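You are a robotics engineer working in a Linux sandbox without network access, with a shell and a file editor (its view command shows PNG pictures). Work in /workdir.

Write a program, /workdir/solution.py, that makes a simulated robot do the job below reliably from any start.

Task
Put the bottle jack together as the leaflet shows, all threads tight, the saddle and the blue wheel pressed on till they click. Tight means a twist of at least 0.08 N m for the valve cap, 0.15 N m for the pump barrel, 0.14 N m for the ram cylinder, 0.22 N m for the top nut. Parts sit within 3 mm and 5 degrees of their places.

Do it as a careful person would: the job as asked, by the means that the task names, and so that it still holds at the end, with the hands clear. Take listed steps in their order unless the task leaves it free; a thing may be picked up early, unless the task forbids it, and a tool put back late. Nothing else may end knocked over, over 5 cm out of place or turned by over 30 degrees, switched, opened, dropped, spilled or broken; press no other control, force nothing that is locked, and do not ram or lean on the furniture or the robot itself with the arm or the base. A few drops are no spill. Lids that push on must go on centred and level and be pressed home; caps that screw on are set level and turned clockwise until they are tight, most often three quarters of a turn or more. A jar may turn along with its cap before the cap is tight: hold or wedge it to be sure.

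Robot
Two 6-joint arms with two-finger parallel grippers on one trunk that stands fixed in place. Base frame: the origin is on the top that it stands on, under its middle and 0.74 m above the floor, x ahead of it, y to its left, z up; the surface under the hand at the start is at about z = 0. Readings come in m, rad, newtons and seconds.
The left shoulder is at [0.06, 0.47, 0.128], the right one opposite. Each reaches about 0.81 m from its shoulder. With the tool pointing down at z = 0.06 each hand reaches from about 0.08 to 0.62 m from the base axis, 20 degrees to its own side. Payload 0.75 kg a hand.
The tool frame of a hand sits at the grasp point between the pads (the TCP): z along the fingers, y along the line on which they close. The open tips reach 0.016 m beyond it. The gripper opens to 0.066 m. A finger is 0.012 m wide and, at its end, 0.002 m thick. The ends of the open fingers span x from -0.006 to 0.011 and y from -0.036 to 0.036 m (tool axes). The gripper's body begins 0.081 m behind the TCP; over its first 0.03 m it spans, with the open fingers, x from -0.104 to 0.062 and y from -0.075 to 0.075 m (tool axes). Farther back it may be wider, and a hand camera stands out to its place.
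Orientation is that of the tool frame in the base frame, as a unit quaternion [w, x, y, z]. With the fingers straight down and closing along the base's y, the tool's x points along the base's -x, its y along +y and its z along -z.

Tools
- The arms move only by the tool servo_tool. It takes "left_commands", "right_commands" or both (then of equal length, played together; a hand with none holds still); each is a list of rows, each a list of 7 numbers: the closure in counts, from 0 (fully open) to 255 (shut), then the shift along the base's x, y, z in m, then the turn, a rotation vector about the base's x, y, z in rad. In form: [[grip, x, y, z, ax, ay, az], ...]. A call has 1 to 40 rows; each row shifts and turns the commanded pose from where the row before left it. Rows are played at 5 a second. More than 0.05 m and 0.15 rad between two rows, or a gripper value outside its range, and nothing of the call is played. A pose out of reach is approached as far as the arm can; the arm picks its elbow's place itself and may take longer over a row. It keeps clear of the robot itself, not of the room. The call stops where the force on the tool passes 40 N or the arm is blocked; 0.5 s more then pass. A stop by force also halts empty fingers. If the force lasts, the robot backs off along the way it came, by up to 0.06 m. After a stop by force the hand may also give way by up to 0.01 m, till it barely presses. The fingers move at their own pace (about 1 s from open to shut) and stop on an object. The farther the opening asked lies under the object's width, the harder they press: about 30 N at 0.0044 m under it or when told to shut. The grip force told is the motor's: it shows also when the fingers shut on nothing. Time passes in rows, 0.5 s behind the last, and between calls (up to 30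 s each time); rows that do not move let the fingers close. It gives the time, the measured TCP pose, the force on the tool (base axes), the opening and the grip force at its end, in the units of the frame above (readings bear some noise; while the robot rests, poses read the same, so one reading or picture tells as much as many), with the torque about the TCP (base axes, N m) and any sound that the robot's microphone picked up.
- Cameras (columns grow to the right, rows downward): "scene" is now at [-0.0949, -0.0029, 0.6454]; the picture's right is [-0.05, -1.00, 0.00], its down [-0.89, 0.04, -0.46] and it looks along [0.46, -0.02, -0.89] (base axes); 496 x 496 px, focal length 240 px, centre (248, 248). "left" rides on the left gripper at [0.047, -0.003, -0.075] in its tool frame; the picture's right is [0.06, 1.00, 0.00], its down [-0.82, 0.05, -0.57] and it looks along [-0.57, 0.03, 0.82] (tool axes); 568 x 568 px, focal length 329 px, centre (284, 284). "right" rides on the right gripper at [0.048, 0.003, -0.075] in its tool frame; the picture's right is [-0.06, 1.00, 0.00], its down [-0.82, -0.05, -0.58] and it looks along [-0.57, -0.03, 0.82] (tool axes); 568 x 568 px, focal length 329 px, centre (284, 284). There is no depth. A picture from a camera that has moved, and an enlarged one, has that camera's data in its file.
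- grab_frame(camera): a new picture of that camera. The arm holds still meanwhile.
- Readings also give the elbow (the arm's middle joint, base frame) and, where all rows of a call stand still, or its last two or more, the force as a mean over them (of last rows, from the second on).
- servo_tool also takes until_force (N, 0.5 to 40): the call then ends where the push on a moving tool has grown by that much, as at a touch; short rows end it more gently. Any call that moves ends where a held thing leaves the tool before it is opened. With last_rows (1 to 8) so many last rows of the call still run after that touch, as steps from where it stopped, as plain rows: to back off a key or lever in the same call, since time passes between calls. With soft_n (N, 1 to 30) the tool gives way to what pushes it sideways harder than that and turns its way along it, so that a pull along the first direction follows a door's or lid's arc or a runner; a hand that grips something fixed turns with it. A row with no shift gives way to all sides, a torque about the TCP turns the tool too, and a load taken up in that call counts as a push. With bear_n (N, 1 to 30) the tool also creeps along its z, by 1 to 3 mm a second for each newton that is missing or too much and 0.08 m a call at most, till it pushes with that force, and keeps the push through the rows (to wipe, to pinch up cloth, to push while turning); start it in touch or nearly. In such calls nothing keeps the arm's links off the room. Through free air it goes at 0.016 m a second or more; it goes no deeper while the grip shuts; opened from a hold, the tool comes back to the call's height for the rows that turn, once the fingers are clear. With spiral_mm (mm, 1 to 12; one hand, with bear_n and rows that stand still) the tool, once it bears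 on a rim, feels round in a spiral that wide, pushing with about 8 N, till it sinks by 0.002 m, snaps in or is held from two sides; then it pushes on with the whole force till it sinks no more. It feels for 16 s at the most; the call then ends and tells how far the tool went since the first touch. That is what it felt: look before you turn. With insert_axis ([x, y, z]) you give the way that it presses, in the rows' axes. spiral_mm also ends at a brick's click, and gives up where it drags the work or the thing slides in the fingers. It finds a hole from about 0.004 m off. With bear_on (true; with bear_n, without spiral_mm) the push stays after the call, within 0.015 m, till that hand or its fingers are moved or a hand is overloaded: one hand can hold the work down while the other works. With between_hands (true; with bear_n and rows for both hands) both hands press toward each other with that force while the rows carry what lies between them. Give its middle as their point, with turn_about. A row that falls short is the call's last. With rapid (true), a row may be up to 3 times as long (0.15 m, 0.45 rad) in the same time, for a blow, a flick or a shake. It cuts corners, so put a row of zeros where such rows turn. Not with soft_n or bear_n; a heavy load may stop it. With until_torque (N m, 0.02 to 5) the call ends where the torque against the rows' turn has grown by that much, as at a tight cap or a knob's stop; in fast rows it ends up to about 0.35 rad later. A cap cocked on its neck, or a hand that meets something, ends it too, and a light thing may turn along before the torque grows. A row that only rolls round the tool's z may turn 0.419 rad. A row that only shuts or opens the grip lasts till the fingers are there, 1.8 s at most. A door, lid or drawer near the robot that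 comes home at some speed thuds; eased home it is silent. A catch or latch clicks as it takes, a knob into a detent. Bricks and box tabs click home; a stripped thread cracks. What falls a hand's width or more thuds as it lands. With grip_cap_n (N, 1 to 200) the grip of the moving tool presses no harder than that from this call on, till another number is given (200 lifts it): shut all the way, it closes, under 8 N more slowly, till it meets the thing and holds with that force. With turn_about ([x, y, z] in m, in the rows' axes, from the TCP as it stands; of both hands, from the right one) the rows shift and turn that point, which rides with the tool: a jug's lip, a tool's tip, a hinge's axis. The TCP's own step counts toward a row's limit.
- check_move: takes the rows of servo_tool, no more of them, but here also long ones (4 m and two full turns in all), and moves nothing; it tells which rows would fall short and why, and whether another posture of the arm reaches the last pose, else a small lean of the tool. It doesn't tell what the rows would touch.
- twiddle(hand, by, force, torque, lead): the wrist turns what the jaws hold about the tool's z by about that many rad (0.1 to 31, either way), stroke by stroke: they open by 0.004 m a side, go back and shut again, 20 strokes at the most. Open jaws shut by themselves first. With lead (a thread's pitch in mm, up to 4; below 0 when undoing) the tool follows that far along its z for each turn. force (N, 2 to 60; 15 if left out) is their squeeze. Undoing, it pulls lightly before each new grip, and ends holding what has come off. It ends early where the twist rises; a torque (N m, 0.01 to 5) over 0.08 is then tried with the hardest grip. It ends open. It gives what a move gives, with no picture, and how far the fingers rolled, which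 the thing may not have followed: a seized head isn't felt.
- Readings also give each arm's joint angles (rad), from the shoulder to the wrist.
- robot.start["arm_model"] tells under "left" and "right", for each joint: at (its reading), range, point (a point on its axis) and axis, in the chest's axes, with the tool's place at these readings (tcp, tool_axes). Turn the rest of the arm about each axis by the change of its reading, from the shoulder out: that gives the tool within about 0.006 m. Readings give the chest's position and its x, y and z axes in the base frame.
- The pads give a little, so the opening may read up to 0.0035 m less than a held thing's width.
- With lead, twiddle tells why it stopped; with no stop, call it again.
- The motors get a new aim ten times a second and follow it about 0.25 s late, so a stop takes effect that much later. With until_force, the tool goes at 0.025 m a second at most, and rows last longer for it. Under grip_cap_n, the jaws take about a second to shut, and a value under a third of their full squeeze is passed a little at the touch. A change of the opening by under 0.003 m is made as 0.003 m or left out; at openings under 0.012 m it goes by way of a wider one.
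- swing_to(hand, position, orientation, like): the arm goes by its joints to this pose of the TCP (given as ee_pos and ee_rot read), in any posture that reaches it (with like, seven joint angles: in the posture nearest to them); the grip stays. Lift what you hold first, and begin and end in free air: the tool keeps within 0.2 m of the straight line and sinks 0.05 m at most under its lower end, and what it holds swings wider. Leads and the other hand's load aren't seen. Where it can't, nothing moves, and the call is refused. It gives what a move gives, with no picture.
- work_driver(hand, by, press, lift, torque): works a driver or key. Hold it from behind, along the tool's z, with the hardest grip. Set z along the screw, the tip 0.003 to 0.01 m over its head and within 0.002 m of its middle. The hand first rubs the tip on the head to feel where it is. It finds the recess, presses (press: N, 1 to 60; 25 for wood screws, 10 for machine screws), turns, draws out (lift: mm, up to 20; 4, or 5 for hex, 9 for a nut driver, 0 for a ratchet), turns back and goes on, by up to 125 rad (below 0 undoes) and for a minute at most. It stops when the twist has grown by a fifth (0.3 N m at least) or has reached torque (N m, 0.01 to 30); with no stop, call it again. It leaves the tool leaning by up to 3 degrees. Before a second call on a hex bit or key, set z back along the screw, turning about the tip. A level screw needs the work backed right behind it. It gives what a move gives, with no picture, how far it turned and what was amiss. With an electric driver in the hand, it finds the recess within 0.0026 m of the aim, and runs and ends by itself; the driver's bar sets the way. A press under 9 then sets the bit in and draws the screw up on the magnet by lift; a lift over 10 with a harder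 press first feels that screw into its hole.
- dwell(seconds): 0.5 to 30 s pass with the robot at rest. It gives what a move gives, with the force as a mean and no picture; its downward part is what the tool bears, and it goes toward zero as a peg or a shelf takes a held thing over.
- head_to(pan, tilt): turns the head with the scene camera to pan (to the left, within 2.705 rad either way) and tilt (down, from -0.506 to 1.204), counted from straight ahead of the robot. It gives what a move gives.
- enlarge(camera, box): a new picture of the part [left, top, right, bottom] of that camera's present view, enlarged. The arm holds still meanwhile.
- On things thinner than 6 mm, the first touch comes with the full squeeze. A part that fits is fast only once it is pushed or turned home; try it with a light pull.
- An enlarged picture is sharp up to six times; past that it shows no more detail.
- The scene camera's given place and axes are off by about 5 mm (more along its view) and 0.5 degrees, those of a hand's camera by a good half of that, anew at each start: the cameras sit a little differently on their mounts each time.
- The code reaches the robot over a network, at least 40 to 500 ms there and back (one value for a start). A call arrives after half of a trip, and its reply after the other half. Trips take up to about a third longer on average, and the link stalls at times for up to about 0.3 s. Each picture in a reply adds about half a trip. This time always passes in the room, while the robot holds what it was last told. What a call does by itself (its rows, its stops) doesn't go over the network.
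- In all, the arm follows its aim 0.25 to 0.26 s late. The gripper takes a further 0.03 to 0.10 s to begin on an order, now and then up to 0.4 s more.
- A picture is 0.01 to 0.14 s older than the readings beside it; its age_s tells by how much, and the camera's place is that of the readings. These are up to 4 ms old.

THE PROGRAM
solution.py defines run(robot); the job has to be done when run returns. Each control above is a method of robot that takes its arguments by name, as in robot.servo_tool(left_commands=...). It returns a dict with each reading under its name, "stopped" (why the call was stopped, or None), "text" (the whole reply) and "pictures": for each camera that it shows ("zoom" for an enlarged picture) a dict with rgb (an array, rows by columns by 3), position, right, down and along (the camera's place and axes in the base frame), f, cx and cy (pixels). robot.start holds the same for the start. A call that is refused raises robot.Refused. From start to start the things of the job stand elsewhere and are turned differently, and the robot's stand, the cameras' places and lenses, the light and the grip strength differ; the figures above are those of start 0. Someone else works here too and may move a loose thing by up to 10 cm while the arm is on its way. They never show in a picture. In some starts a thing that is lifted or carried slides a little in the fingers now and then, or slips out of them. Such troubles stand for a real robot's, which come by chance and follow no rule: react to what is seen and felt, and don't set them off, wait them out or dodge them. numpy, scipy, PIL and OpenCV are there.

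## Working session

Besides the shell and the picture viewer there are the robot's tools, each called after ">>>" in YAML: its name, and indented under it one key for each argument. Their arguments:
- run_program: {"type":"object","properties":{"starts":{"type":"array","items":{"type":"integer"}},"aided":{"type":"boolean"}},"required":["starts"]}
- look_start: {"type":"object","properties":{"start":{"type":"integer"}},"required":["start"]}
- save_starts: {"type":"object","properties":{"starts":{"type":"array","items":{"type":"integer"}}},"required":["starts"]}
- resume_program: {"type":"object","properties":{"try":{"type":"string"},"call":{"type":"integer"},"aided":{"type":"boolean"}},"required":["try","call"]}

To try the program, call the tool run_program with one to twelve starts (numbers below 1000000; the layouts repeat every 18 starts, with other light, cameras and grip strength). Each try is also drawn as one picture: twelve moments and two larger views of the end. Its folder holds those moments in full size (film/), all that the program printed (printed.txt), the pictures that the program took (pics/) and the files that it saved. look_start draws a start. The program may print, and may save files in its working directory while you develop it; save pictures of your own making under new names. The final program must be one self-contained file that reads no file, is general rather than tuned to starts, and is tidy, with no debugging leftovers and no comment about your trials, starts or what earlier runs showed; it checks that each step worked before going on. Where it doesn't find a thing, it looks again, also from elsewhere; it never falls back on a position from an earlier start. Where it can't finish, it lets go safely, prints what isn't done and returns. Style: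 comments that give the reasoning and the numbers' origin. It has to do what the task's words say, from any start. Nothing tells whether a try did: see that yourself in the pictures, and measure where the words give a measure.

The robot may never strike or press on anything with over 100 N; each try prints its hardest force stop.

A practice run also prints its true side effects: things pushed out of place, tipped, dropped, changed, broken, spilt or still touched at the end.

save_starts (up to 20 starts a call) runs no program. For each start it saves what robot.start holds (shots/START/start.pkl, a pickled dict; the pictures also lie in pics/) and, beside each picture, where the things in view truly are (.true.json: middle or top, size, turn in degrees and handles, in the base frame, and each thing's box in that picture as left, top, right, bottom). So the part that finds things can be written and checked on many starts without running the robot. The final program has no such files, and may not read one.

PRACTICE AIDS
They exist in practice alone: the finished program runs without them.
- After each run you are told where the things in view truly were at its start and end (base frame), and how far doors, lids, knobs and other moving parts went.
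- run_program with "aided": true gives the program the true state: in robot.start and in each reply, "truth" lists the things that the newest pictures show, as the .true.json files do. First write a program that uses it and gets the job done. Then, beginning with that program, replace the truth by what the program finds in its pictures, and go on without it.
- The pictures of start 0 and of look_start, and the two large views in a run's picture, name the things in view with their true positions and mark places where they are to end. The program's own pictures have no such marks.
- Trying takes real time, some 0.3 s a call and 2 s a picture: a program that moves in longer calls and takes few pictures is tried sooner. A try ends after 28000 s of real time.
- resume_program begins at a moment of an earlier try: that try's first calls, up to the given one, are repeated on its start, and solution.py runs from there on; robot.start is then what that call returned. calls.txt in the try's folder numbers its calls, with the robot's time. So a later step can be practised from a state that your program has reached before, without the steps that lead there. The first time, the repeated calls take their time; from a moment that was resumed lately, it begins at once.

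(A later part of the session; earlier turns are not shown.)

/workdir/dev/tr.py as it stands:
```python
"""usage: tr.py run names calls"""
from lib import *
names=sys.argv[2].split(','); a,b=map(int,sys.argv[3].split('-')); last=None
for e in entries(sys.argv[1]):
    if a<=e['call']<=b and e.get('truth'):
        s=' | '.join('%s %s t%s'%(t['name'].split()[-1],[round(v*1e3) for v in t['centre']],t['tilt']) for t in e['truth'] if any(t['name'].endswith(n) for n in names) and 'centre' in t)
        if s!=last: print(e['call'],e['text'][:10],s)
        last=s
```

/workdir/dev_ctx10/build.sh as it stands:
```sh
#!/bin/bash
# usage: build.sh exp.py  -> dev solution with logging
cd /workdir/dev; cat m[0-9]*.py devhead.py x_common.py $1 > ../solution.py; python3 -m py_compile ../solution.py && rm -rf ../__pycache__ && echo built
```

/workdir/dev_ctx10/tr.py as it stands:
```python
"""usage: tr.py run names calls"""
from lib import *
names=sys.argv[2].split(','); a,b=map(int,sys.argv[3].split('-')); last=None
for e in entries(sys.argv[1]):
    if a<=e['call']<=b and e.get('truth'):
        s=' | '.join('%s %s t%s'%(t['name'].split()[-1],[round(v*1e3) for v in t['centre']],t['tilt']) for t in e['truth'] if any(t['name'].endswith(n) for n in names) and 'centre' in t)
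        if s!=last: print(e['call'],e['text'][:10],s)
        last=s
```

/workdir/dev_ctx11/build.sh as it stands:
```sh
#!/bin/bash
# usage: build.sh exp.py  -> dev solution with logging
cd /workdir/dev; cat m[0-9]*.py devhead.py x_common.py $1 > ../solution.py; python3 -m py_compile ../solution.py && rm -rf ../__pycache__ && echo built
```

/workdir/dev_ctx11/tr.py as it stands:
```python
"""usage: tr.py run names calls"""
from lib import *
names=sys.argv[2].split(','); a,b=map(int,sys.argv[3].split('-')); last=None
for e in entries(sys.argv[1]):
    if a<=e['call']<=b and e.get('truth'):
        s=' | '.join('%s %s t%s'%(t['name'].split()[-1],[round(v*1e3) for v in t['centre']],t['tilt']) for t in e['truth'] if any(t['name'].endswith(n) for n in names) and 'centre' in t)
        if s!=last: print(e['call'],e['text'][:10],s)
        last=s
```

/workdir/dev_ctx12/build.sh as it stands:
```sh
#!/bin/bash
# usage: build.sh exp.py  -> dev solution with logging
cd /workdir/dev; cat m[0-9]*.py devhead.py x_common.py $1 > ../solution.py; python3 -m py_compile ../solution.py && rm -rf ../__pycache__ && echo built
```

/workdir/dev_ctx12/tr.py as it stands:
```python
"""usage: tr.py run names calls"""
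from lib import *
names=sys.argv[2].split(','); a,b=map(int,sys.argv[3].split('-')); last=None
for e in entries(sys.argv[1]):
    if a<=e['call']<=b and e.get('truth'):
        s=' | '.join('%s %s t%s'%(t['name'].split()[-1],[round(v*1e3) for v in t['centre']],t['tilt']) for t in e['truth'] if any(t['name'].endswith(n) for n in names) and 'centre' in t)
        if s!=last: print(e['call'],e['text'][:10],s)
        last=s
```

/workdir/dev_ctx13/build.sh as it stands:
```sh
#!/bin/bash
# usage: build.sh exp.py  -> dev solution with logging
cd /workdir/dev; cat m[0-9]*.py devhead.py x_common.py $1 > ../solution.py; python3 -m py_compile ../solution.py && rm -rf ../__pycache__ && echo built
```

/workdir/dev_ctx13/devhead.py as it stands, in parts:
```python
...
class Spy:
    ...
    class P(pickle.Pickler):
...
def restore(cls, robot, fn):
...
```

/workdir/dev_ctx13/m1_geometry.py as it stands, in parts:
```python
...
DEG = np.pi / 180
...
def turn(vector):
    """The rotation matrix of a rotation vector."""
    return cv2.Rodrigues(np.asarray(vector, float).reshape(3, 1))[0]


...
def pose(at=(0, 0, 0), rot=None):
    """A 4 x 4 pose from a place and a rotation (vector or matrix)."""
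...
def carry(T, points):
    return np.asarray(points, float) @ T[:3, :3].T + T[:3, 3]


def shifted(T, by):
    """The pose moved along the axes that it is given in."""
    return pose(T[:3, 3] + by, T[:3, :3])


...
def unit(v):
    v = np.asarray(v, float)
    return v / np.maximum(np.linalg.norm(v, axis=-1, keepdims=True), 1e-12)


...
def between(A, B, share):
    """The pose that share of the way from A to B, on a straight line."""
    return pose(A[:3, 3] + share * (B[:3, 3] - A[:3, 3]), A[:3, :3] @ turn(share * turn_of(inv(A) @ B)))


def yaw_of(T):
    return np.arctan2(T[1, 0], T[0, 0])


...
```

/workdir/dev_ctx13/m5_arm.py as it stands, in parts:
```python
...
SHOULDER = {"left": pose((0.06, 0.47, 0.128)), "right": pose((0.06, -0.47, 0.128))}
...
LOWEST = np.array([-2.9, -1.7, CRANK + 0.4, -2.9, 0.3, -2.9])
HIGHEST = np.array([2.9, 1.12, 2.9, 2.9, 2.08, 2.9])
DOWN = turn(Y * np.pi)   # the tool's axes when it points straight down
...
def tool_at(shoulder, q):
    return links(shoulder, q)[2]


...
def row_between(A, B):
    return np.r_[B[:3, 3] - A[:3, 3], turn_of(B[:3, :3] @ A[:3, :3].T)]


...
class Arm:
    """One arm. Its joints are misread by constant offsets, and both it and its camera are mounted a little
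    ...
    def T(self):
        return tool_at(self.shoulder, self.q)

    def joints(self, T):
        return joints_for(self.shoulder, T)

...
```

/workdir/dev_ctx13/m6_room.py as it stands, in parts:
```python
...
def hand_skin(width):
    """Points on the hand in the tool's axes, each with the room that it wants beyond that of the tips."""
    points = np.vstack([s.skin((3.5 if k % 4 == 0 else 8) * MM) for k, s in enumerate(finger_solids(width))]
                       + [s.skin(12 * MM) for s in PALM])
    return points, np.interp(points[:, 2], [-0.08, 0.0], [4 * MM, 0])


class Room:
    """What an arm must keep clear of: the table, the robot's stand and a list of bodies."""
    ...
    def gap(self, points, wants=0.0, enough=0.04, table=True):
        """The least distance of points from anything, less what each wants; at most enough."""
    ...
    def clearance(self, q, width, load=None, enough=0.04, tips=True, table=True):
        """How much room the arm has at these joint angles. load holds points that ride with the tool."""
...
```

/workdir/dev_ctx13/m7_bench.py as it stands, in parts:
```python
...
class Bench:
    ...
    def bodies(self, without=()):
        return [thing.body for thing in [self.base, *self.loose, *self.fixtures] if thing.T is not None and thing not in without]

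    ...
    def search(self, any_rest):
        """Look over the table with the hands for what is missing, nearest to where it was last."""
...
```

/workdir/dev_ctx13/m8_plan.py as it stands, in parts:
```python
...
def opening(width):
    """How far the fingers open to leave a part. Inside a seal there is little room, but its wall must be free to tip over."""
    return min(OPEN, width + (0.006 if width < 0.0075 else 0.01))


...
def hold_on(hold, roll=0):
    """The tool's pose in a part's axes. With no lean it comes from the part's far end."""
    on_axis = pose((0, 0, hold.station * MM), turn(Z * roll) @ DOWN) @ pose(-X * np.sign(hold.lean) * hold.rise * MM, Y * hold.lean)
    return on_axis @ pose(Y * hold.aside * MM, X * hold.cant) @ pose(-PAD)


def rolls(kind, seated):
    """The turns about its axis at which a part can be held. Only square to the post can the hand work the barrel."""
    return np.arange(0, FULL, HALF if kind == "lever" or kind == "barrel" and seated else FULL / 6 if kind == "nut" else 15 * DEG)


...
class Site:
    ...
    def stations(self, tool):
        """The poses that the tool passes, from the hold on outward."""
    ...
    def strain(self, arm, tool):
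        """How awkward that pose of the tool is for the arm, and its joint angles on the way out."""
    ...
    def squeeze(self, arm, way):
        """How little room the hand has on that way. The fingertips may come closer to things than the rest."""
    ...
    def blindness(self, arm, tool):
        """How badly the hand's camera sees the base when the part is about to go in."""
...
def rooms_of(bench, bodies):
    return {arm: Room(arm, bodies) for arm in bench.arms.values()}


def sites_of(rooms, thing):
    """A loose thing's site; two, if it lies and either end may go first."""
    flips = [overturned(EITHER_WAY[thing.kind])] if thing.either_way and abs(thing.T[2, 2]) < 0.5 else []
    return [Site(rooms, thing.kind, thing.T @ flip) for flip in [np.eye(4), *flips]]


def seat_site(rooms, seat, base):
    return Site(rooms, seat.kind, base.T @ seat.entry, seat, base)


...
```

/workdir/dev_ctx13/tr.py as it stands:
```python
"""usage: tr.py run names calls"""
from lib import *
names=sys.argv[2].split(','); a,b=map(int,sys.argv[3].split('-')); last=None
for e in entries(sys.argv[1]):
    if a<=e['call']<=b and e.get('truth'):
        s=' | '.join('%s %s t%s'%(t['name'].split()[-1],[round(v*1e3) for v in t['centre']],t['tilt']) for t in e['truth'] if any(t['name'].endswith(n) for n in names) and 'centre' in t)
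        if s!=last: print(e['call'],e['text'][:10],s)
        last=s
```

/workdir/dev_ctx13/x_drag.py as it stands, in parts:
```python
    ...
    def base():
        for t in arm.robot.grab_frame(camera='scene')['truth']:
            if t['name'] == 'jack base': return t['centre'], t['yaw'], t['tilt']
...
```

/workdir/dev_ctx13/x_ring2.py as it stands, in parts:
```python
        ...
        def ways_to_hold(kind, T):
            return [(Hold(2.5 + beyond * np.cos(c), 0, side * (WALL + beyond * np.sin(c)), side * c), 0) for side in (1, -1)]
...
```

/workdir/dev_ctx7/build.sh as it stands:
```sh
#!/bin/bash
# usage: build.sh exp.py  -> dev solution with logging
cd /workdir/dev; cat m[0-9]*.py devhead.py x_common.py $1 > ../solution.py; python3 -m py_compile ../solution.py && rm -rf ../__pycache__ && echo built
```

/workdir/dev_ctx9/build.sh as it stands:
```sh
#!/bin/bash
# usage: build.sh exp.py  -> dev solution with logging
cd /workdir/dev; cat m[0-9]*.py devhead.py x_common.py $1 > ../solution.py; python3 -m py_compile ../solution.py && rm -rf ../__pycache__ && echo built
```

```bash
cd /workdir/dev && cat m7_bench.py
```

```text
# ---------------------------------------------------------------- the bench and what is on it

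class Thing:
    def __init__(self, kind, T):
        self.kind, self.T = kind, T
        self.fitted = []   # the solids of the parts that have been put on it
        self.either_way = kind in EITHER_WAY
        self.doubtful = False   # whether it may have fallen, and has not been seen from close up since

    @property
    def solids(self):
        return SHAPE[self.kind] + self.fitted

    @property
    def body(self):
        return self.solids, self.T

    @property
    def centre(self):
        return carry(self.T, middle(SHAPE[self.kind]))

    def overlaps(self, other):
        points = carry(inv(other.T) @ self.T, np.vstack([skin_of(self.kind), middle(SHAPE[self.kind])]))
        return min(solid.gaps(points).min() for solid in SHAPE[other.kind]) < -1.5 * MM


@functools.lru_cache(None)
def skin_of(kind):
    return np.vstack([solid.skin(8 * MM) for solid in SHAPE[kind]])


def seen_by(pic, bodies):
    return [(solids, inv(pic.T) @ T) for solids, T in bodies]


def heavy(arm):
    return arm.load is not None and arm.load[0].kind in HEAVY


def upright(T):
    """The pose on the table that is nearest to T."""
    return pose([*T[:2, 3], 0], Z * yaw_of(T))


# Where a hand waits: outside the scene camera's view of the table.
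PARKED = {side: joints_for(T, pose((0.25, T[1, 3], 0.28), DOWN)) for side, T in SHOULDER.items()}
# How far these are apt to be off, as the task gives it: the six joints, the camera's place and turn,
# and the shoulder's place and tilt.
ARM_DOUBT = np.array([2 * DEG] * 6 + [2.5 * MM] * 3 + [0.35 * DEG] * 3 + [2.5 * MM] * 3 + [0.45 * DEG] * 2)


def with_errors(arm, errors):
    """The joints' offsets, the camera's mount and the shoulder's pose for such a list of errors."""
    return errors[:6], nudged(arm.told_mount, errors[6:12]), nudged(SHOULDER[arm.side], [*errors[12:], 0])


def camera_at(arm, read, errors):
    offsets, mount, shoulder = with_errors(arm, errors)
    return tool_at(shoulder, read + offsets) @ mount


class Bench:
    """What is known of the table, and the ways to look at it and to move over it."""

    def __init__(self, robot):
        self.robot = robot
        self.arms = {side: Arm(robot, side) for side in SHOULDER}
        self.base = Thing("base", None)
        self.loose = []
        self.fixtures = []
        self.to_fit = list(STEPS)
        self.placed = False              # whether the first of those parts has been left on its seat
        self.scene_error = np.zeros(3)   # by how much the scene camera misplaces things
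        self.last_seen = None            # where the part was that went missing last
        self.refuted = []                # the things that were not there when a hand came for them
        self.lifted = set()              # the kinds of the parts that the hands have lifted

    def other(self, arm):
        return next(other for other in self.arms.values() if other is not arm)

    def bodies(self, without=()):
        return [thing.body for thing in [self.base, *self.loose, *self.fixtures] if thing.T is not None and thing not in without]

    def robot_bodies(self):
        return [(STAND, np.eye(4))] + [body for arm in self.arms.values() for body in arm_bodies(arm)]

    def missing(self):
        """The kinds of the parts that are still to be fitted and are not known to be anywhere."""
        wanted = collections.Counter(seat.kind for seat in self.to_fit[self.placed:])
        wanted.subtract(thing.kind for thing in self.loose + [arm.load[0] for arm in self.arms.values() if arm.load])
        return list(wanted.elements())

    def room(self, arm, without=()):
        bodies = self.bodies(without) + arm_bodies(self.other(arm))
        # The head makes out the ram by its top alone, and can't before the leaflet or the wall.
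        if "ram" in self.missing():
            bodies.append(([box(FINGER, -130, 300, -700, 700, 0, 140)], self.fixtures[0].T))
        return Room(arm, bodies)

    def travel(self, arm, q, margin=0.025):
        """Bring an arm through free air to these joint angles; the less room there is, the slower.
        A heavy part would swivel between the fingers if the hand were to tilt on the way."""
        load = carry(arm.load[1], skin_of(arm.load[0].kind)) if arm.load else None
        room = self.room(arm)
        for steady in (True, False)[not heavy(arm):]:
            for share, speed in ((1, 0.03), (0.5, 0.02), (0.25, 0.012)):
                way = room.way(arm.q, q, arm.width, load, margin * share, steady)
                if way is not None:
                    log("travel", arm.side, steady, share, len(way)) if share < 1 or heavy(arm) else None
                    arm.jolted |= heavy(arm) and not steady
                    return arm.follow(way, speed)
        raise Trouble("there is no free way for the %s arm" % arm.side)

    @staticmethod
    def parked(arm):
        return np.linalg.norm((arm.T - tool_at(arm.shoulder, PARKED[arm.side]))[:3, 3]) < 0.05

    def park(self, *arms):
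        for arm in arms:
            if not self.parked(arm):
                place = tool_at(arm.shoulder, PARKED[arm.side])[:3, 3]
                turned = (arm.joints(pose(place, turn(Z * yaw) @ arm.T[:3, :3])) for yaw in np.arange(0, FULL, 0.3))
                self.travel(arm, max(turned, key=leeway) if heavy(arm) else PARKED[arm.side])

    def views_of(self, arm, aim, near, far):
        """Joint angles from which the hand looks down at a point from so far, with the line of sight."""
        chance = np.random.default_rng(1)
        for _ in range(400):
            rot = turn(np.r_[chance.normal(size=2) * 0.45, 0]) @ turn(Z * chance.uniform(-np.pi, np.pi)) @ DOWN
            # The point is to be a little above the picture's middle, where the fingers don't hide it.
            point = carry(arm.mount, unit([0, -0.3, 1]) * chance.uniform(near, far))
            q, sight = arm.joints(pose(aim - rot @ point, rot)), rot @ unit(point - arm.mount[:3, 3])
            if leeway(q) > 0 and sight[2] < -0.6:
                yield q, sight

    def go_and_look(self, arm, aim, far, along=-Z):
        """A picture of a point by that hand, taken as nearly along a direction as can be, or None."""
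        self.park(self.other(arm))
        room = self.room(arm)
        for q, _ in sorted(self.views_of(arm, aim, far, far + 0.04),
                           key=lambda view: np.linalg.norm(view[1] - along) + 0.08 * np.abs(view[0] - arm.q).sum()):
            if room.clearance(q, OPEN) > 0.025:
                self.travel(arm, q)
                return arm.look()
        return None

    def nearer_arm(self, point):
        return self.arms["left" if point[1] > 0 else "right"]

    # ------------------------------------------------------------ finding things

    def overview(self):
        """The table as the scene camera sees it: as a whole, and put together from enlarged parts."""
        shot = self.robot.grab_frame(camera="scene")["pictures"]["scene"]
        side, size = int(0.5 * shot["f"]), shot["rgb"].shape[1]
        tiles = []
        for row, columns in enumerate(([-1.5, -0.5, 0.5], [-2, -1, 0, 1])):
            top = int(shot["cy"] - 0.46 * shot["f"]) + row * side
            for column in columns:
                left = int(np.clip(shot["cx"] + column * side, 0, size - side))
                tiles.append(self.robot.enlarge(camera="scene", box=[left, top, left + side, top + side])["pictures"]["zoom"])
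        pics = Picture(shot), mosaic(tiles)
        for pic in pics:
            pic.T = shifted(pic.T, -self.scene_error)
        return pics

    def hidden(self, pic, thing):
        """The share of a thing that lies behind others, or outside the picture."""
        points = carry(inv(pic.T) @ thing.T, skin_of(thing.kind))
        far = cast(seen_by(pic, self.robot_bodies() + self.bodies(without=[thing])), unit(points))[0]
        pixels = pic.pixels(points)
        return np.mean((far < np.linalg.norm(points, axis=1)) | ~pic.inside(pixels) | ~pic.colours(pixels[None])[0].any(axis=1))

    def take_stock(self, pic, any_rest):
        """Add to the loose things those of the missing ones that the picture shows."""
        known = self.bodies() + self.robot_bodies()
        free = open_table(pic, self.bodies(without=self.fixtures[1:]) + self.robot_bodies())   # rings lie on the rack
        found = [(score, Thing(kind, T)) for kind in sorted(set(self.missing()))
                 for score, T in sightings(pic, SHAPE[kind], MAIN_HUE.get(kind, GREY), RESTS[kind][:None if any_rest else 1],
                                           free, seen_by(pic, known))]

        def merit(sighting):
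            """A part that has never been lifted will hardly rest otherwise than it was laid out."""
            score, thing = sighting
            as_laid = np.allclose(thing.T[2], RESTS[thing.kind][0][0][2], atol=0.005)
            return score + as_laid * (0.02 if thing.kind in self.lifted else 0.08)

        def enough(thing):
            """The score that a sighting needs. The ram shows so little colour that much passes for it."""
            return 0.66 + 0.1 * (thing.kind == "ram") + 0.08 * sum(
                other.kind == thing.kind and np.linalg.norm(other.centre - thing.centre) < 0.04 for other in self.refuted)

        for score, thing in sorted(found, key=merit, reverse=True):
            if (score > enough(thing) and thing.kind in self.missing() and self.hidden(pic, thing) < 0.6
                    and not any(thing.overlaps(t) or t.overlaps(thing) for t in self.loose)):
                self.loose.append(thing)
                thing.doubtful = any_rest
                thing.score = score  # DEV
        log("stock", self.missing(), pic=pic, things=[(t.kind, t.T, getattr(t, "score", 0)) for t in self.loose], base=self.base.T)

    def inspect(self, thing):
        """Tell from close up, and a little from the side, how a thing rests. What was seen before holds if that fails."""
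        arm = self.nearer_arm(thing.centre)
        pic = self.go_and_look(arm, thing.centre, 0.17, unit(unit(thing.centre - arm.shoulder[:3, 3]) - 2 * Z))
        self.loose.remove(thing)
        if pic is not None:
            self.take_stock(pic, any_rest=True)
        if thing.kind in self.missing():
            self.loose.append(thing)
        for other in self.loose:
            other.doubtful &= np.linalg.norm(other.centre - thing.centre) > 0.05

    def find_base(self, pic):
        free = open_table(pic, self.robot_bodies() + [self.fixtures[0].body])
        found = sightings(pic, self.base.solids, RED, RESTS["base"], free)
        log("base found", [round(score, 2) for score, _ in found[:3]])
        if not found or found[0][0] < 0.55:
            raise Trouble("the base is not to be seen")
        self.base.T = found[0][1]

    def survey(self):
        """Clear the view, find the leaflet, the base and the parts, and learn the arms' errors."""
        # The hands start over everything, and the straight way to the side leads up and off the leaflet.
        for arm in self.arms.values():
            arm.line_to(tool_at(arm.shoulder, PARKED[arm.side]), speed=0.03)
        for pan, tilt in ((0, 1.05), (0.15, 1.0), (-0.15, 1.1)):
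            self.robot.head_to(pan=pan, tilt=tilt)
            whole, close = self.overview()
            self.fixtures = [Thing("leaflet", find_leaflet(whole))]
            with contextlib.suppress(Trouble):
                self.find_base(close)
                break
        else:
            raise Trouble("the base is not to be seen")
        self.take_stock(close, any_rest=False)
        self.place_rack()
        seen = self.base.T
        self.calibrate()
        # The hands now know the base's place better than the head's camera does. More than
        # that camera can be off by means that the base has been moved meanwhile.
        if np.linalg.norm((seen - self.base.T)[:3, 3]) < 0.02:
            self.scene_error = (seen - self.base.T)[:3, 3]
        for thing in self.loose + self.fixtures:
            thing.T = shifted(thing.T, -self.scene_error)
        self.search(any_rest=False)

    def still_there(self, pic, thing):
        """Whether the picture shows a thing at its place, give or take the camera's error, or can't tell."""
        others = seen_by(pic, self.robot_bodies() + self.bodies(without=[thing]))
        reach = 0.015 * pic.f / np.linalg.norm(thing.centre - pic.T[:3, 3])
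        return self.hidden(pic, thing) > 0.4 or settle(pic, thing.solids, thing.T, reach, others)[0] > 0.6

    def refresh(self):
        """Look the table over again with the head, for whatever has been moved or has fallen."""
        self.park(*self.arms.values())
        pic = self.overview()[1]
        base_stays = self.still_there(pic, self.base)
        gone = [thing for thing in self.loose if not self.still_there(pic, thing)]
        log("refresh", base_stays, [thing.kind for thing in gone])
        self.loose = [thing for thing in self.loose if thing not in gone]
        if not base_stays:
            self.find_base(pic)
        self.take_stock(pic, any_rest=True)

    def search(self, any_rest):
        """Look over the table with the hands for what is missing, nearest to where it was last."""
        spots = [np.array([x, y, 0]) for y in (0.37, 0.13, -0.13, -0.37) for x in (0.48, 0.3, 0.12)]
        if self.last_seen is not None:
            spots.sort(key=lambda spot: np.linalg.norm(spot - self.last_seen))
        for spot in spots:
            pic = self.go_and_look(self.nearer_arm(spot), spot, 0.3) if self.missing() else None
            if pic is not None:
                self.take_stock(pic, any_rest)
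        self.place_rack()

    def place_rack(self):
        """The rack has the table's colour, so its pose is taken from the three rings on it."""
        rings = [thing for thing in self.loose if thing.kind in ("seal", "washer") and thing.T[2, 3] > 0.01]
        for count in (3, 2) if len(self.fixtures) == 1 else ():
            trials = []
            for spots, some in itertools.product(itertools.permutations(RACK, count), itertools.combinations(rings, count)):
                if all(ring.kind == kind for ring, (kind, _) in zip(some, spots)):
                    model, seen = np.array([at for _, at in spots]) * MM, np.array([ring.centre for ring in some])
                    (x, y, _), (u, v, _) = (model - model.mean(axis=0)).T, (seen - seen.mean(axis=0)).T
                    T = pose(seen.mean(axis=0) * [1, 1, 0], Z * np.arctan2(x @ v - y @ u, x @ u + y @ v)) @ pose(-model.mean(axis=0))
                    trials.append((np.abs(carry(T, model) - seen)[:, :2].max(), T))
            miss, T = min(trials, key=lambda trial: trial[0], default=(np.inf, None))
            if miss < 0.01:
                return self.fixtures.append(Thing("rack", T))

    # ------------------------------------------------------------ the base, and the arms' errors

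    def base_in(self, pic, arm):
        """The base's pose in the camera's axes and how sure that is, when it may be centimetres
        and several degrees from where it is thought to be."""
        solids, best = self.base.solids, (0, None, None)
        others = seen_by(pic, self.bodies(without=[self.base])) + arm.in_view()
        for roll in (0, -5 * DEG, 5 * DEG):
            T = inv(pic.T) @ self.base.T
            sight = unit(carry(T, middle(solids)))
            T = pose(rot=sight * roll) @ T
            T = pose(rot=swing(sight, pic.rays(best_shift(pic, solids, T, 0.25 * pic.f, others)[1]))) @ T
            for reach in (20, 10, 5):
                T, share, info = fit(pic, solids, T, [0.015] * 3 + [0.1] * 3, others, reach)
            if share > best[0]:
                best = share, T, info
            if share > 0.6:
                break
        return best

    def measure_base(self):
        """Take the base's place anew from a look by the nearer hand."""
        arm = self.nearer_arm(self.base.centre)
        pic = self.go_and_look(arm, self.base.centre, 0.25)
        share, seen, _ = self.base_in(pic, arm) if pic else (0, None, None)
        log("measure base", share, share and step_between(self.base.T, pic.T @ seen) * ([1e3] * 3 + [1 / DEG] * 3))
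        if share > 0.4:
            self.base.T = upright(pic.T @ seen)

    def telling_views(self, arm, count):
        """Joint angles from which the base is seen so as to tell the most about the arm's errors."""
        room, offers = self.room(arm), []
        for far in (0.27, 0.34):
            for q, _ in self.views_of(arm, carry(self.base.T, [0, 0, 0.03]), far - 0.08, far) if len(offers) < 2 * count else ():
                if room.clearance(q, OPEN, enough=0.05) > 0.045:
                    camera = camera_at(arm, q, 0 * ARM_DOUBT)
                    J = np.array([step_between(camera, camera_at(arm, q, 1e-4 * e)) / 1e-4 for e in np.eye(len(ARM_DOUBT))])
                    J = np.c_[J.T, step_map(inv(self.base.T) @ camera)[:, [0, 1, 5]]]
                    offers.append((q, J.T @ np.diag(1 / np.square([0.5 * MM] * 3 + [0.003] * 3)) @ J))
        known, chosen = np.diag(1 / np.r_[ARM_DOUBT, [0.02] * 3] ** 2), []
        for _ in range(min(count, len(offers))):
            q, info = offers.pop(int(np.argmax([np.linalg.slogdet(known + info)[1] for _, info in offers])))
            known, chosen = known + info, chosen + [q]
        return sorted(chosen, key=lambda q: q[5])

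    def solve_arms(self, views):
        """The arms' errors and the base's poses that explain the views, and what is left unexplained. A view
        is (arm, angles as read, the base in the camera's axes, weights, number of the base's place)."""
        guess, size = self.base.T, 2 * len(ARM_DOUBT)
        doubt = np.r_[ARM_DOUBT, ARM_DOUBT, [0.1, 0.1, 1] * (views[-1][4] + 1)]

        def unpack(x):
            x = x * doubt
            return (dict(zip(self.arms.values(), x[:size].reshape(2, -1))),
                    [nudged(guess, [dx, dy, 0, 0, 0, yaw]) for dx, dy, yaw in x[size:].reshape(-1, 3)])

        def misses(x):
            errors, bases = unpack(x)
            return np.concatenate([weights @ step_between(seen, inv(camera_at(arm, read, errors[arm])) @ bases[place])
                                   for arm, read, seen, weights, place in views] + [x])

        result = least_squares(misses, np.zeros(len(doubt)), method="lm", ftol=1e-4)
        return *unpack(result.x), 2 * result.cost

    def calibrate(self):
        """Look at the base from several sides with each hand, and work out the arms' errors from that."""
        views, cost, place = [], 0, 0
        for arm in self.arms.values():
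            for q in self.telling_views(arm, 7):
                self.travel(arm, q, margin=0.045)
                pic = arm.look()
                share, seen, info = self.base_in(pic, arm)
                log("view", arm.side, share, q, pic=pic, seen=seen)
                if share < 0.5:
                    self.park(arm)
                    self.find_base(self.overview()[1])
                    continue
                # The joints' readings have steps of 1.5 mrad, which bounds what a view can tell.
                floor = step_map(inv(seen)) @ np.diag([0.3 * MM] * 3 + [0.0012] * 3)
                weights = np.linalg.cholesky(np.linalg.inv(np.linalg.inv(info) + floor @ floor.T)).T
                result = self.solve_arms(views + [(arm, arm.read, seen, weights, place)])
                if result[2] > cost + 80:   # far more than the six numbers of a view may add: the base was moved
                    place += 1
                    result = self.solve_arms(views + [(arm, arm.read, seen, weights, place)])
                views.append((arm, arm.read, seen, weights, place))
                errors, bases, cost = result
                self.base.T = bases[-1]
                for each in self.arms.values():
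                    each.offsets, each.mount, each.shoulder = with_errors(each, errors[each])
                log("  cost", cost, place, arm.offsets / DEG, errors[arm][6:] * 1e3, self.base.T[:2, 3] * 1e3, yaw_of(self.base.T) / DEG)
            self.park(arm)
            if sum(view[0] is arm for view in views) < 4:
                raise Trouble("the %s hand does not see the base well" % arm.side)
```

```bash
cd /workdir/dev && cat > t_pin.py <<'E'
from lib import *
def load(fn): return restore(Job,None,'/workdir/runs/'+fn)
def explain(site,arm,hold):
    out=collections.Counter()
    for r in rolls(site.kind,site.seat):
        tool=site.T@hold_on(hold,r)
        tilt=np.arccos(np.clip(-tool[2,2],-1,1))
        if abs(tool[2,1])>0.1 and site.kind!='seal' or tilt>70*DEG: continue
        c,w=site.strain(arm,tool)
        if c==np.inf:
            way=np.array([arm.joints(T) for T in site.stations(tool)])
            lo=(way-LOWEST).min(0); hi=(HIGHEST-way).min(0)
            out['j '+','.join(['%dlo%.2f'%(k,v) for k,v in enumerate(lo) if v<0]+['%dhi%.2f'%(k,v) for k,v in enumerate(hi) if v<0])]+=1
        else:
            q=site.squeeze(arm,w)
            room=site.rooms[arm]
            out['c%.1f b%.1f q%.1f %s'%(c,site.blindness(arm,tool),q,[round(room.clearance(x,opening(site.width),tips=False)*1e3) for x in w])]+=1
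    return list(out)
if __name__=='__main__':
  for fn in sys.argv[1:]:
    job=load(fn); seat=job.to_fit[0]; thing=[t for t in job.loose if t.kind==seat.kind][0]
    print('==',fn,seat.kind,thing.centre,yaw_of(job.base.T)/DEG,job.base.T[:2,3])
    rooms=rooms_of(job,job.bodies(without=[thing]))
    for name,site in (('start',sites_of(rooms,thing)[0]),('seat',seat_site(rooms,seat,job.base))):
        for arm in job.arms.values():
            for h,x in ways_to_hold(seat.kind,site.T):
                e=explain(site,arm,h)
                if e and x==0 and not(name=='start' and arm.side=='left'): print(name,arm.side,round(h.lean/DEG),e[:3])
E
OMP_NUM_THREADS=1 python3 t_pin.py 050_start124/state_16.pkl 050_start120/state_16.pkl
```

```text
== 050_start124/state_16.pkl pin [ 0.1  -0.36  0.01] -81.12090698509918 [0.28 0.04]
start right -30 ['c1.1 b0.0 qinf [-46, -31, -11, -6]']
start right 30 ['j 5lo-0.07']
start right -45 ['c0.6 b0.0 qinf [-6, 15, 40, 6]']
start right 45 ['c1.1 b0.0 qinf [-3, 7, 33, 3]']
start right -60 ['c0.3 b0.0 qinf [-12, 1, 20, -12]']
start right 60 ['c0.4 b0.0 qinf [-15, -10, 12, -15]']
start right -75 ['c0.1 b0.0 qinf [-35, -29, -16, -34]']
start right 75 ['c0.2 b0.0 qinf [-37, -32, -19, -34]']
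start right -90 ['c0.2 b0.0 qinf [-51, -49, -32, -47]']
start right 90 ['c0.3 b0.0 qinf [-52, -50, -32, -50]']
start right -105 ['c0.5 b0.0 qinf [-57, -56, -42, -56]']
start right 105 ['c0.4 b0.0 qinf [-57, -57, -43, -57]']
start right -120 ['c0.7 b0.0 qinf [-56, -57, -47, -57]']
start right 120 ['c0.6 b0.0 qinf [-57, -57, -48, -57]']
start right -135 ['c0.9 b0.0 qinf [-57, -53, -36, -57]']
start right 135 ['c0.8 b0.0 qinf [-54, -52, -34, -56]']
start right -150 ['j 5hi-0.10']
start right 150 ['c1.1 b0.0 qinf [-46, -38, -11, -54]']
seat left -30 ['c1.1 b0.0 qinf [-6, -37, -56, -42]']
seat left 30 ['c1.2 b0.0 qinf [-4, -35, -54, -40]']
seat left -45 ['c0.7 b0.0 qinf [10, -7, -24, -5]']
seat left 45 ['c0.7 b0.0 qinf [10, -5, -21, -3]']
seat left -60 ['c0.3 b0.0 qinf [6, 11, -9, 22]']
seat left 60 ['c0.3 b0.0 q0.3 [4, 31, 15, 23]']
seat left -75 ['c0.1 b0.0 qinf [-3, 22, 13, 14]']
seat left 75 ['c0.1 b0.0 qinf [-5, 23, 40, 13]']
seat left -90 ['c0.1 b0.2 qinf [-9, 9, 15, 3]']
seat left 90 ['c0.0 b0.2 qinf [-9, 8, 19, 1]']
seat left -105 ['c0.1 b0.5 qinf [-12, -3, 8, -2]']
seat left 105 ['c0.1 b0.3 qinf [-12, -4, 0, -2]']
seat left -120 ['c0.4 b1.4 qinf [-13, -12, -7, -2]']
seat left 120 ['c0.4 b0.5 qinf [-11, -14, -9, -2]']
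seat left -135 ['c1.0 b1.7 qinf [-13, -14, -14, 2]']
seat left 135 ['c1.0 b0.5 qinf [-12, -12, -12, 2]']
seat left -150 ['j 2lo-0.06,4hi-0.01']
seat left 150 ['j 2lo-0.07,4hi-0.01']
seat right -30 ['c1.1 b0.0 qinf [-4, -37, -56, -42]']
seat right 30 ['c1.2 b0.0 qinf [-2, -35, -54, -40]']
seat right -45 ['c0.7 b0.0 qinf [10, -5, -24, -3]']
seat right 45 ['c0.7 b0.0 qinf [10, -3, -21, -1]']
seat right -60 ['c0.3 b0.0 qinf [6, 11, -9, 22]']
seat right 60 ['c0.3 b0.0 q0.3 [4, 32, 15, 23]']
seat right -75 ['c0.1 b0.0 qinf [-3, 22, 13, 14]']
seat right 75 ['c0.1 b0.0 qinf [-5, 23, 40, 13]']
seat right -90 ['c0.1 b0.0 qinf [-9, 9, 15, 3]']
seat right 90 ['c0.1 b0.2 qinf [-9, 8, 19, 1]']
seat right -105 ['j 2lo-0.08']
seat right 105 ['j 2lo-0.12']
seat right -120 ['j 2lo-0.40,4hi-0.10']
seat right 120 ['j 2lo-0.40,4hi-0.10']
seat right -135 ['j 2lo-0.40,1hi-0.07,4hi-0.19']
seat right 135 ['j 2lo-0.40,1hi-0.08,4hi-0.19']
seat right -150 ['j 2lo-0.40,1hi-0.14,4hi-0.27']
seat right 150 ['j 2lo-0.40,1hi-0.15,4hi-0.26']
== 050_start120/state_16.pkl pin [ 0.4  -0.12  0.01] -50.22966519100212 [0.17 0.01]
start right -30 ['j 2lo-0.40,1hi-0.27,4hi-0.23']
start right 30 ['j 2lo-0.40,1hi-0.27,4hi-0.24']
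start right -45 ['j 2lo-0.40,1hi-0.14,4hi-0.14']
start right 45 ['j 2lo-0.40,1hi-0.12,4hi-0.14']
start right -60 ['j 2lo-0.04']
start right 60 ['j 2lo-0.01']
start right -75 ['c0.1 b0.0 qinf [-40, -32, -21, -20]']
start right 75 ['c0.2 b0.0 q0.2 [11, 19, 30, 31]']
start right -90 ['c0.0 b0.0 qinf [-5, 10, 30, 15]']
start right 90 ['c0.1 b0.0 q0.1 [21, 40, 40, 40]']
start right -105 ['c0.1 b0.0 q0.2 [18, 40, 40, 40]']
start right 105 ['c0.1 b0.0 q0.1 [18, 23, 38, 34]']
start right -120 ['c0.3 b0.0 q0.2 [14, 40, 40, 40]']
start right 120 ['c0.3 b0.0 qinf [8, -9, -7, 5]']
start right -135 ['c0.7 b0.0 qinf [11, 19, -2, 37]']
start right 135 ['c0.7 b0.0 qinf [-6, 4, -11, 14]']
start right -150 ['c1.2 b0.0 qinf [-31, -15, -10, 4]']
start right 150 ['c1.1 b0.0 qinf [-46, -31, -14, -6]']
seat left -30 ['j 2lo-0.40,1hi-0.15,4hi-0.24']
seat left 30 ['j 2lo-0.40,1hi-0.15,4hi-0.24']
seat left -45 ['j 2lo-0.40,1hi-0.08,4hi-0.17']
seat left 45 ['j 2lo-0.40,1hi-0.08,4hi-0.17']
seat left -60 ['j 2lo-0.40,1hi-0.02,4hi-0.09']
seat left 60 ['j 2lo-0.40,1hi-0.01,4hi-0.09']
seat left -75 ['c0.7 b0.0 qinf [-3, 5, -1, 14]']
seat left 75 ['c0.6 b0.0 qinf [-5, 8, 1, 13]']
seat left -90 ['c0.1 b0.2 qinf [-9, 9, 14, 3]']
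seat left 90 ['c0.1 b0.1 qinf [-9, 8, 17, 1]']
seat left -105 ['c0.1 b0.6 qinf [-12, -3, 8, -2]']
seat left 105 ['c0.1 b0.3 qinf [-12, -4, 0, -2]']
seat left -120 ['c0.3 b1.3 qinf [-13, -12, -7, -2]']
seat left 120 ['c0.3 b0.5 qinf [-11, -14, -9, -2]']
seat left -135 ['c0.7 b1.8 qinf [-13, -14, -14, 2]']
seat left 135 ['c0.7 b0.5 qinf [-12, -12, -12, 2]']
seat left -150 ['c1.2 b2.5 qinf [-12, -13, -14, 6]']
seat left 150 ['c1.1 b0.5 qinf [-12, -14, -14, 7]']
seat right -30 ['c1.1 b0.0 qinf [2, 1, 4, 1]']
seat right 30 ['c1.2 b0.0 qinf [1, 0, 3, -1]']
seat right -45 ['c0.7 b0.0 qinf [1, 0, 0, -1]']
seat right 45 ['c0.7 b0.0 qinf [3, 0, 1, 1]']
seat right -60 ['c0.3 b0.0 qinf [6, -1, 0, 2]']
seat right 60 ['c0.3 b0.0 qinf [4, 2, 0, 2]']
seat right -75 ['c0.1 b0.0 qinf [-3, 5, 2, 14]']
seat right 75 ['c0.1 b0.0 qinf [-5, 8, 2, 13]']
seat right -90 ['c0.1 b0.2 qinf [-9, 9, 14, 3]']
seat right 90 ['c0.0 b0.2 qinf [-9, 8, 17, 1]']
seat right -105 ['c0.2 b0.7 qinf [-12, -3, 8, -2]']
seat right 105 ['c0.1 b0.3 qinf [-12, -4, 0, -2]']
seat right -120 ['j 4hi-0.06']
seat right 120 ['j 2lo-0.03,4hi-0.07']
seat right -135 ['j 2lo-0.40,1hi-0.01,4hi-0.39']
seat right 135 ['j 2lo-0.40,1hi-0.02,4hi-0.39']
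seat right -150 ['j 2lo-0.40,1hi-0.13,4hi-0.51']
seat right 150 ['j 2lo-0.40,1hi-0.14,4hi-0.50']
```

```bash
cd /workdir/dev && awk '/^\[1811\]/{p=1} /^\[1829\]/{exit} p' /workdir/runs/050_start124/replies.txt | cut -c1-420 | sed 's/right_//g' | paste - - | cut -c1-400; python3 tr.py 050_start124 "pivot pin" 1-2100;  python3 tr.py 050_start120 "pivot pin" 1-2300
```

```text
[1811] servo_tool {'commands': 1}	    clock: 2411.9 | ee_pos: [0.1401, -0.3404, 0.125] | force: [0.3, 1.0, 1.4] | mean force: [0.45, 0.24, 1.55] | moment: [-0.08, 0.06, 0.05] | width: 0.0027 | grasp_force: 0.2
[1812] servo_tool {'commands': 11}	    clock: 2414.7 | ee_pos: [0.1189, -0.3628, 0.0771] | force: [1.0, 1.8, 2.9] | moment: [-0.14, 0.08, 0.05] | width: 0.0027 | grasp_force: 0.1
[1813] servo_tool {'commands': 3}	    clock: 2415.4 | ee_pos: [0.1188, -0.3629, 0.077] | force: [0.1, 0.4, 2.4] | moment: [-0.15, 0.08, 0.05] | width: 0.0027 | grasp_force: 0.0 | right hand out of reach, approached as far as the arm can: row 1 (row 1: the arm would meet the robot's body; short by 0.012 m and 0.017 rad)
[1814] servo_tool {'commands': 3}	    clock: 2416.2 | ee_pos: [0.1187, -0.363, 0.0769] | force: [-0.3, 1.1, 2.9] | moment: [-0.11, 0.08, 0.0] | width: 0.0027 | grasp_force: 0.0 | right hand out of reach, approached as far as the arm can: row 1 (row 1: the arm would meet the robot's body; short by 0.011 m and 0.017 rad)
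[1815] servo_tool {'commands': 3}	    clock: 2417.0 | ee_pos: [0.1186, -0.3631, 0.0769] | force: [0.1, 1.2, 2.6] | moment: [-0.12, 0.11, 0.05] | width: 0.0027 | grasp_force: 0.0 | right hand out of reach, approached as far as the arm can: row 1 (row 1: the arm would meet the robot's body; short by 0.011 m and 0.017 rad)
[1816] servo_tool {'commands': 3}	    clock: 2417.7 | ee_pos: [0.1186, -0.3632, 0.0768] | force: [-0.3, 0.0, 1.7] | moment: [-0.13, 0.1, 0.07] | width: 0.0027 | grasp_force: 0.1 | right hand out of reach, approached as far as the arm can: row 1 (row 1: the arm would meet the robot's body; short by 0.011 m and 0.017 rad)
[1817] servo_tool {'commands': 3}	    clock: 2418.5 | ee_pos: [0.1185, -0.3633, 0.0768] | force: [0.8, 0.8, 2.6] | moment: [-0.09, 0.08, 0.04] | width: 0.0027 | grasp_force: 0.0 | right hand out of reach, approached as far as the arm can: row 1 (row 1: the arm would meet the robot's body; short by 0.011 m and 0.017 rad)
[1818] servo_tool {'commands': 3}	    clock: 2419.2 | ee_pos: [0.1185, -0.363, 0.0761] | force: [0.0, 1.0, 3.0] | moment: [-0.15, 0.09, 0.03] | width: 0.0027 | grasp_force: 0.0 | right hand out of reach, approached as far as the arm can: row 1 (row 1: the arm would meet the robot's body; short by 0.009 m and 0.017 rad)
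[1819] servo_tool {'commands': 4}	    clock: 2420.0 | ee_pos: [0.1184, -0.3631, 0.076] | force: [0.0, 0.9, 2.3] | moment: [-0.14, 0.1, 0.04] | width: 0.0027 | grasp_force: 0.0 | right hand out of reach, approached as far as the arm can: row 1 (row 1: the arm would meet the robot's body; short by 0.013 m and 0.017 rad)
[1820] servo_tool {'commands': 4}	    clock: 2420.8 | ee_pos: [0.1183, -0.3632, 0.0759] | force: [0.2, 0.4, 2.3] | moment: [-0.1, 0.1, 0.02] | width: 0.0027 | grasp_force: 0.0 | right hand out of reach, approached as far as the arm can: row 1 (row 1: the arm would meet the robot's body; short by 0.013 m and 0.017 rad)
[1821] servo_tool {'commands': 4}	    clock: 2421.5 | ee_pos: [0.1183, -0.3633, 0.0758] | force: [0.2, 0.3, 1.0] | moment: [-0.11, 0.08, 0.03] | width: 0.0027 | grasp_force: 0.1 | right hand out of reach, approached as far as the arm can: row 1 (row 1: the arm would meet the robot's body; short by 0.013 m and 0.017 rad)
[1822] servo_tool {'commands': 4}	    clock: 2422.3 | ee_pos: [0.1182, -0.3634, 0.0758] | force: [0.8, 0.1, 2.4] | moment: [-0.1, 0.1, 0.03] | width: 0.0027 | grasp_force: 0.0 | right hand out of reach, approached as far as the arm can: row 1 (row 1: the arm would meet the robot's body; short by 0.013 m and 0.017 rad)
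[1823] servo_tool {'commands': 4}	    clock: 2423.1 | ee_pos: [0.1182, -0.3634, 0.0757] | force: [-0.3, 0.9, 3.1] | moment: [-0.13, 0.11, 0.03] | width: 0.0027 | grasp_force: 0.1 | right hand out of reach, approached as far as the arm can: row 1 (row 1: the arm would meet the robot's body; short by 0.013 m and 0.017 rad)
[1824] servo_tool {'commands': 4}	    clock: 2423.8 | ee_pos: [0.1181, -0.3635, 0.0757] | force: [0.7, 0.3, 2.4] | moment: [-0.1, 0.09, 0.05] | width: 0.0027 | grasp_force: 0.0 | right hand out of reach, approached as far as the arm can: row 1 (row 1: the arm would meet the robot's body; short by 0.013 m and 0.017 rad)
[1825] servo_tool {'commands': 20}	    clock: 2428.4 | ee_pos: [0.1151, -0.3251, 0.021] | force: [-1.7, -3.8, 1.7] | moment: [-0.14, 0.09, 0.06] | width: 0.0027 | grasp_force: 0.0
[1826] servo_tool {'commands': 1}	    clock: 2429.1 | ee_pos: [0.1169, -0.3238, 0.0257] | force: [-1.0, -0.4, -4.0] | moment: [0.14, -0.09, -0.05] | width: 0.0027 | grasp_force: 0.0
[1827] servo_tool {'commands': 1}	    clock: 2429.9 | ee_pos: [0.1208, -0.3206, 0.0307] | force: [-1.3, -0.9, -2.7] | moment: [0.15, -0.07, 0.0] | width: 0.0027 | grasp_force: 0.0
[1828] servo_tool {'commands': 5}	    clock: 2431.5 | ee_pos: [0.1377, -0.3086, 0.0551] | force: [-0.9, -0.8, -3.5] | moment: [0.11, -0.08, -0.06] | width: 0.0027 | grasp_force: 0.1
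12 stock [] pin [101, -360, 10] t0
1803 stock [] pin [102, -359, 10] t0
11 stock ['sp pin [413, -123, 10] t0
2131 stock [] pin [417, -108, 10] t90
2168 stock [] pin [417, -106, 10] t90
2200 stock [] pin [421, -90, 10] t90
```

```bash
cd /workdir/dev && cat x_common.py | head -5; cat > x_guard.py <<'E'


def run(robot):
    arm = Arm(robot, 'right'); T0 = arm.T; rng = np.random.default_rng(0); out = []
    n = 0
    while len(out) < 420 and n < 20000:
        n += 1
        mast = len(out) % 3 == 2
        c = np.zeros(3) if mast else np.array([0.06, -0.47, 0])
        th = rng.uniform(-100, 20) * DEG if mast else rng.uniform(0, 130) * DEG
        u = np.array([np.cos(th), np.sin(th), 0]); z = rng.uniform(0.02, 0.12 if mast else 0.05)
        tilt = turn(unit(np.r_[rng.normal(size=2), 0]) * rng.uniform(0, 50) * DEG)
        R = tilt @ turn(Z * rng.uniform(-np.pi, np.pi)) @ DOWN
        A, B = pose(c + u * 0.24 + Z * z, R), pose(c + u * 0.04 + Z * z, R)
        qs = [arm.joints(between(A, B, s)) for s in np.linspace(0, 0.65, 6)]
        if min(map(leeway, qs)) < 0 or Room(arm, []).clearance(qs[0], 0.03) < 0.004: continue
        mid = shifted(A, Z * 0.12)
        way = [T0] + [tool_at(arm.shoulder, q) for q in np.linspace(arm.q, arm.joints(mid), 5)[1:]] + [A, B]
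        rows = [[140, *map(float, row_between(a, b))] for a, b in zip(way, way[1:])]
        try: r = robot.check_move(right_commands=rows)
        except robot.Refused as e:
            print('refused', e); continue
        out.append((mast, A, B, r['text']))
        if len(out) < 5: print(r['text'])
    pickle.dump(out, open('guard.pkl', 'wb'))
E
./build.sh x_guard.py
```

```text
built
```

>>> run_program:
  starts: [0]
  aided: true

```text
start 0: the program ran to its end; ended at 138 s after 420 calls; force stops 0; side effects: none; picture: runs/051_start0/film.png
truly, at the start (base frame, m): jack base middle [0.201, -0.045, 0.051], turned 151.0 degrees; check valve middle [0.378, 0.303, 0.012], turned 123.0 degrees; check valve middle [0.332, 0.314, 0.012], turned -7.0 degrees; copper washer middle [0.361, 0.107, 0.017], turned -89.0 degrees; return spring middle [0.201, -0.215, 0.01], turned -124.0 degrees; pump plunger middle [0.271, 0.164, 0.021], turned 106.0 degrees; tank seal middle [0.375, 0.245, 0.019], turned -89.0 degrees; tank seal middle [0.377, 0.165, 0.019], turned -89.0 degrees; jack ram middle [0.338, -0.215, 0.073], turned -120.0 degrees; oil tank middle [0.404, -0.005, 0.045], turned -111.0 degrees; pump lever middle [0.403, -0.319, 0.009], turned -130.0 degrees; pivot pin middle [0.225, -0.397, 0.01], turned 168.0 degrees; jack handle middle [0.403, -0.166, 0.011], turned 74.0 degrees; valve cap middle [0.29, 0.221, 0.013], turned 179.0 degrees; valve cap middle [0.466, 0.261, 0.013], turned 137.0 degrees; pump barrel middle [0.173, 0.173, 0.013], turned -160.0 degrees
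truly, at the end (base frame, m): jack base middle [0.201, -0.045, 0.051], turned 151.0 degrees; check valve middle [0.378, 0.303, 0.012], turned 123.0 degrees; check valve middle [0.332, 0.314, 0.012], turned -7.0 degrees; copper washer middle [0.361, 0.107, 0.017], turned -89.0 degrees; return spring middle [0.201, -0.215, 0.01], turned -124.0 degrees; pump plunger middle [0.271, 0.164, 0.021], turned 106.0 degrees; tank seal middle [0.375, 0.245, 0.019], turned -89.0 degrees; tank seal middle [0.377, 0.165, 0.019], turned -89.0 degrees; jack ram middle [0.338, -0.215, 0.073], turned -120.0 degrees; oil tank middle [0.404, -0.005, 0.045], turned -111.0 degrees; pump lever middle [0.403, -0.319, 0.009], turned -130.0 degrees; pivot pin middle [0.225, -0.397, 0.01], turned 168.0 degrees; jack handle middle [0.403, -0.166, 0.011], turned 74.0 degrees; valve cap middle [0.29, 0.221, 0.013], turned 179.0 degrees; valve cap middle [0.466, 0.261, 0.013], turned 137.0 degrees; pump barrel middle [0.173, 0.173, 0.013], turned -160.0 degrees
right hand would fall short: row 6 (row 6: the arm would meet the robot's body; short by 0.117 m and 0.0 rad; no clear posture reaches the last pose from here)
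right hand would fall short: row 6 (row 6: the arm would meet the robot's body; short by 0.09 m and 0.0 rad; no clear posture reaches the last pose from here)
right hand would fall short: row 6 (row 6: the arm would meet the robot's body; short by 0.102 m and 0.0 rad; no clear posture reaches the last pose from here)
right hand would fall short: row 6 (row 6: the arm would meet the robot's body; short by 0.106 m and 0.0 rad; no clear posture reaches the last pose from here)
```

```bash
cd /workdir/dev && cat > t_guard.py <<'E'
from lib import *
import re
D=pickle.load(open('../runs/051_start0/guard.pkl','rb')); P=[]
cnt=collections.Counter()
for mast,A,B,t in D:
    m=re.search(r"row (\d+) \(row \d+: ([^;]*); short by (\S+) m and (\S+) rad",t)
    cnt[(mast,m and m[1],m and m[2])]+=1
    if m and m[1]=='6' and "body" in m[2]: P.append((mast,between(B,A,float(m[3])/0.2)))
if __name__=='__main__':
    print(cnt)
    class A: shoulder=SHOULDER['right']
    room=Room(A,[])
    for mast in (False,True):
        c=np.array([room.gap(carry(T,hand_skin(30)[0]),hand_skin(30)[1],table=False,enough=0.1) for m,T in P if m==mast])*1e3
        print(mast,len(c),np.percentile(c,[0,5,25,50,75,95,100]))
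        cen=np.zeros(2) if mast else np.array([0.06,-0.47])
        # distance from the axis of points on the tool's axis
        for z in (0.01,0,-0.02,-0.04,-0.06,-0.08,-0.1,-0.13,-0.16,-0.2):
            d=np.array([np.linalg.norm(carry(T,[0,0,z])[:2]-cen) for m,T in P if m==mast])*1e3
            print('  ',z,np.percentile(d,[0,5,25,50,75,95,100]).round())
E
python3 t_guard.py
```

```text
Counter({(False, '6', "the arm would meet the robot's body"): 278, (True, '6', "the arm would meet the robot's body"): 124, (True, None, None): 16, (False, None, None): 2})
False 278 [-71.32 -50.66 -10.74   1.54  13.02  27.29  68.52]
   0.01 [114. 124. 141. 154. 167. 181. 191.]
   0 [118. 126. 142. 154. 168. 181. 191.]
   -0.02 [123. 130. 146. 158. 170. 179. 199.]
   -0.04 [127. 134. 151. 164. 172. 179. 207.]
   -0.06 [125. 136. 154. 168. 175. 183. 217.]
   -0.08 [122. 138. 156. 172. 179. 193. 226.]
   -0.1 [120. 137. 158. 174. 184. 205. 236.]
   -0.13 [116. 136. 161. 177. 194. 222. 252.]
   -0.16 [113. 135. 163. 181. 206. 239. 268.]
   -0.2 [109. 135. 165. 190. 223. 264. 291.]
True 124 [-35.99 -35.82 -34.47 -29.39 -19.53  -4.66  13.23]
   0.01 [ 37.  46.  65.  84. 104. 148. 196.]
   0 [ 44.  49.  65.  83. 102. 146. 191.]
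   -0.02 [ 44.  54.  67.  83.  99. 141. 180.]
   -0.04 [ 43.  55.  70.  84.  99. 135. 170.]
   -0.06 [ 41.  56.  71.  86.  99. 128. 159.]
   -0.08 [ 38.  53.  74.  86.  99. 125. 149.]
   -0.1 [ 36.  48.  71.  88. 101. 128. 139.]
   -0.13 [ 33.  47.  68.  88. 106. 129. 152.]
   -0.16 [ 27.  39.  64.  90. 113. 142. 168.]
   -0.2 [ 13.  32.  64.  92. 123. 167. 197.]
```

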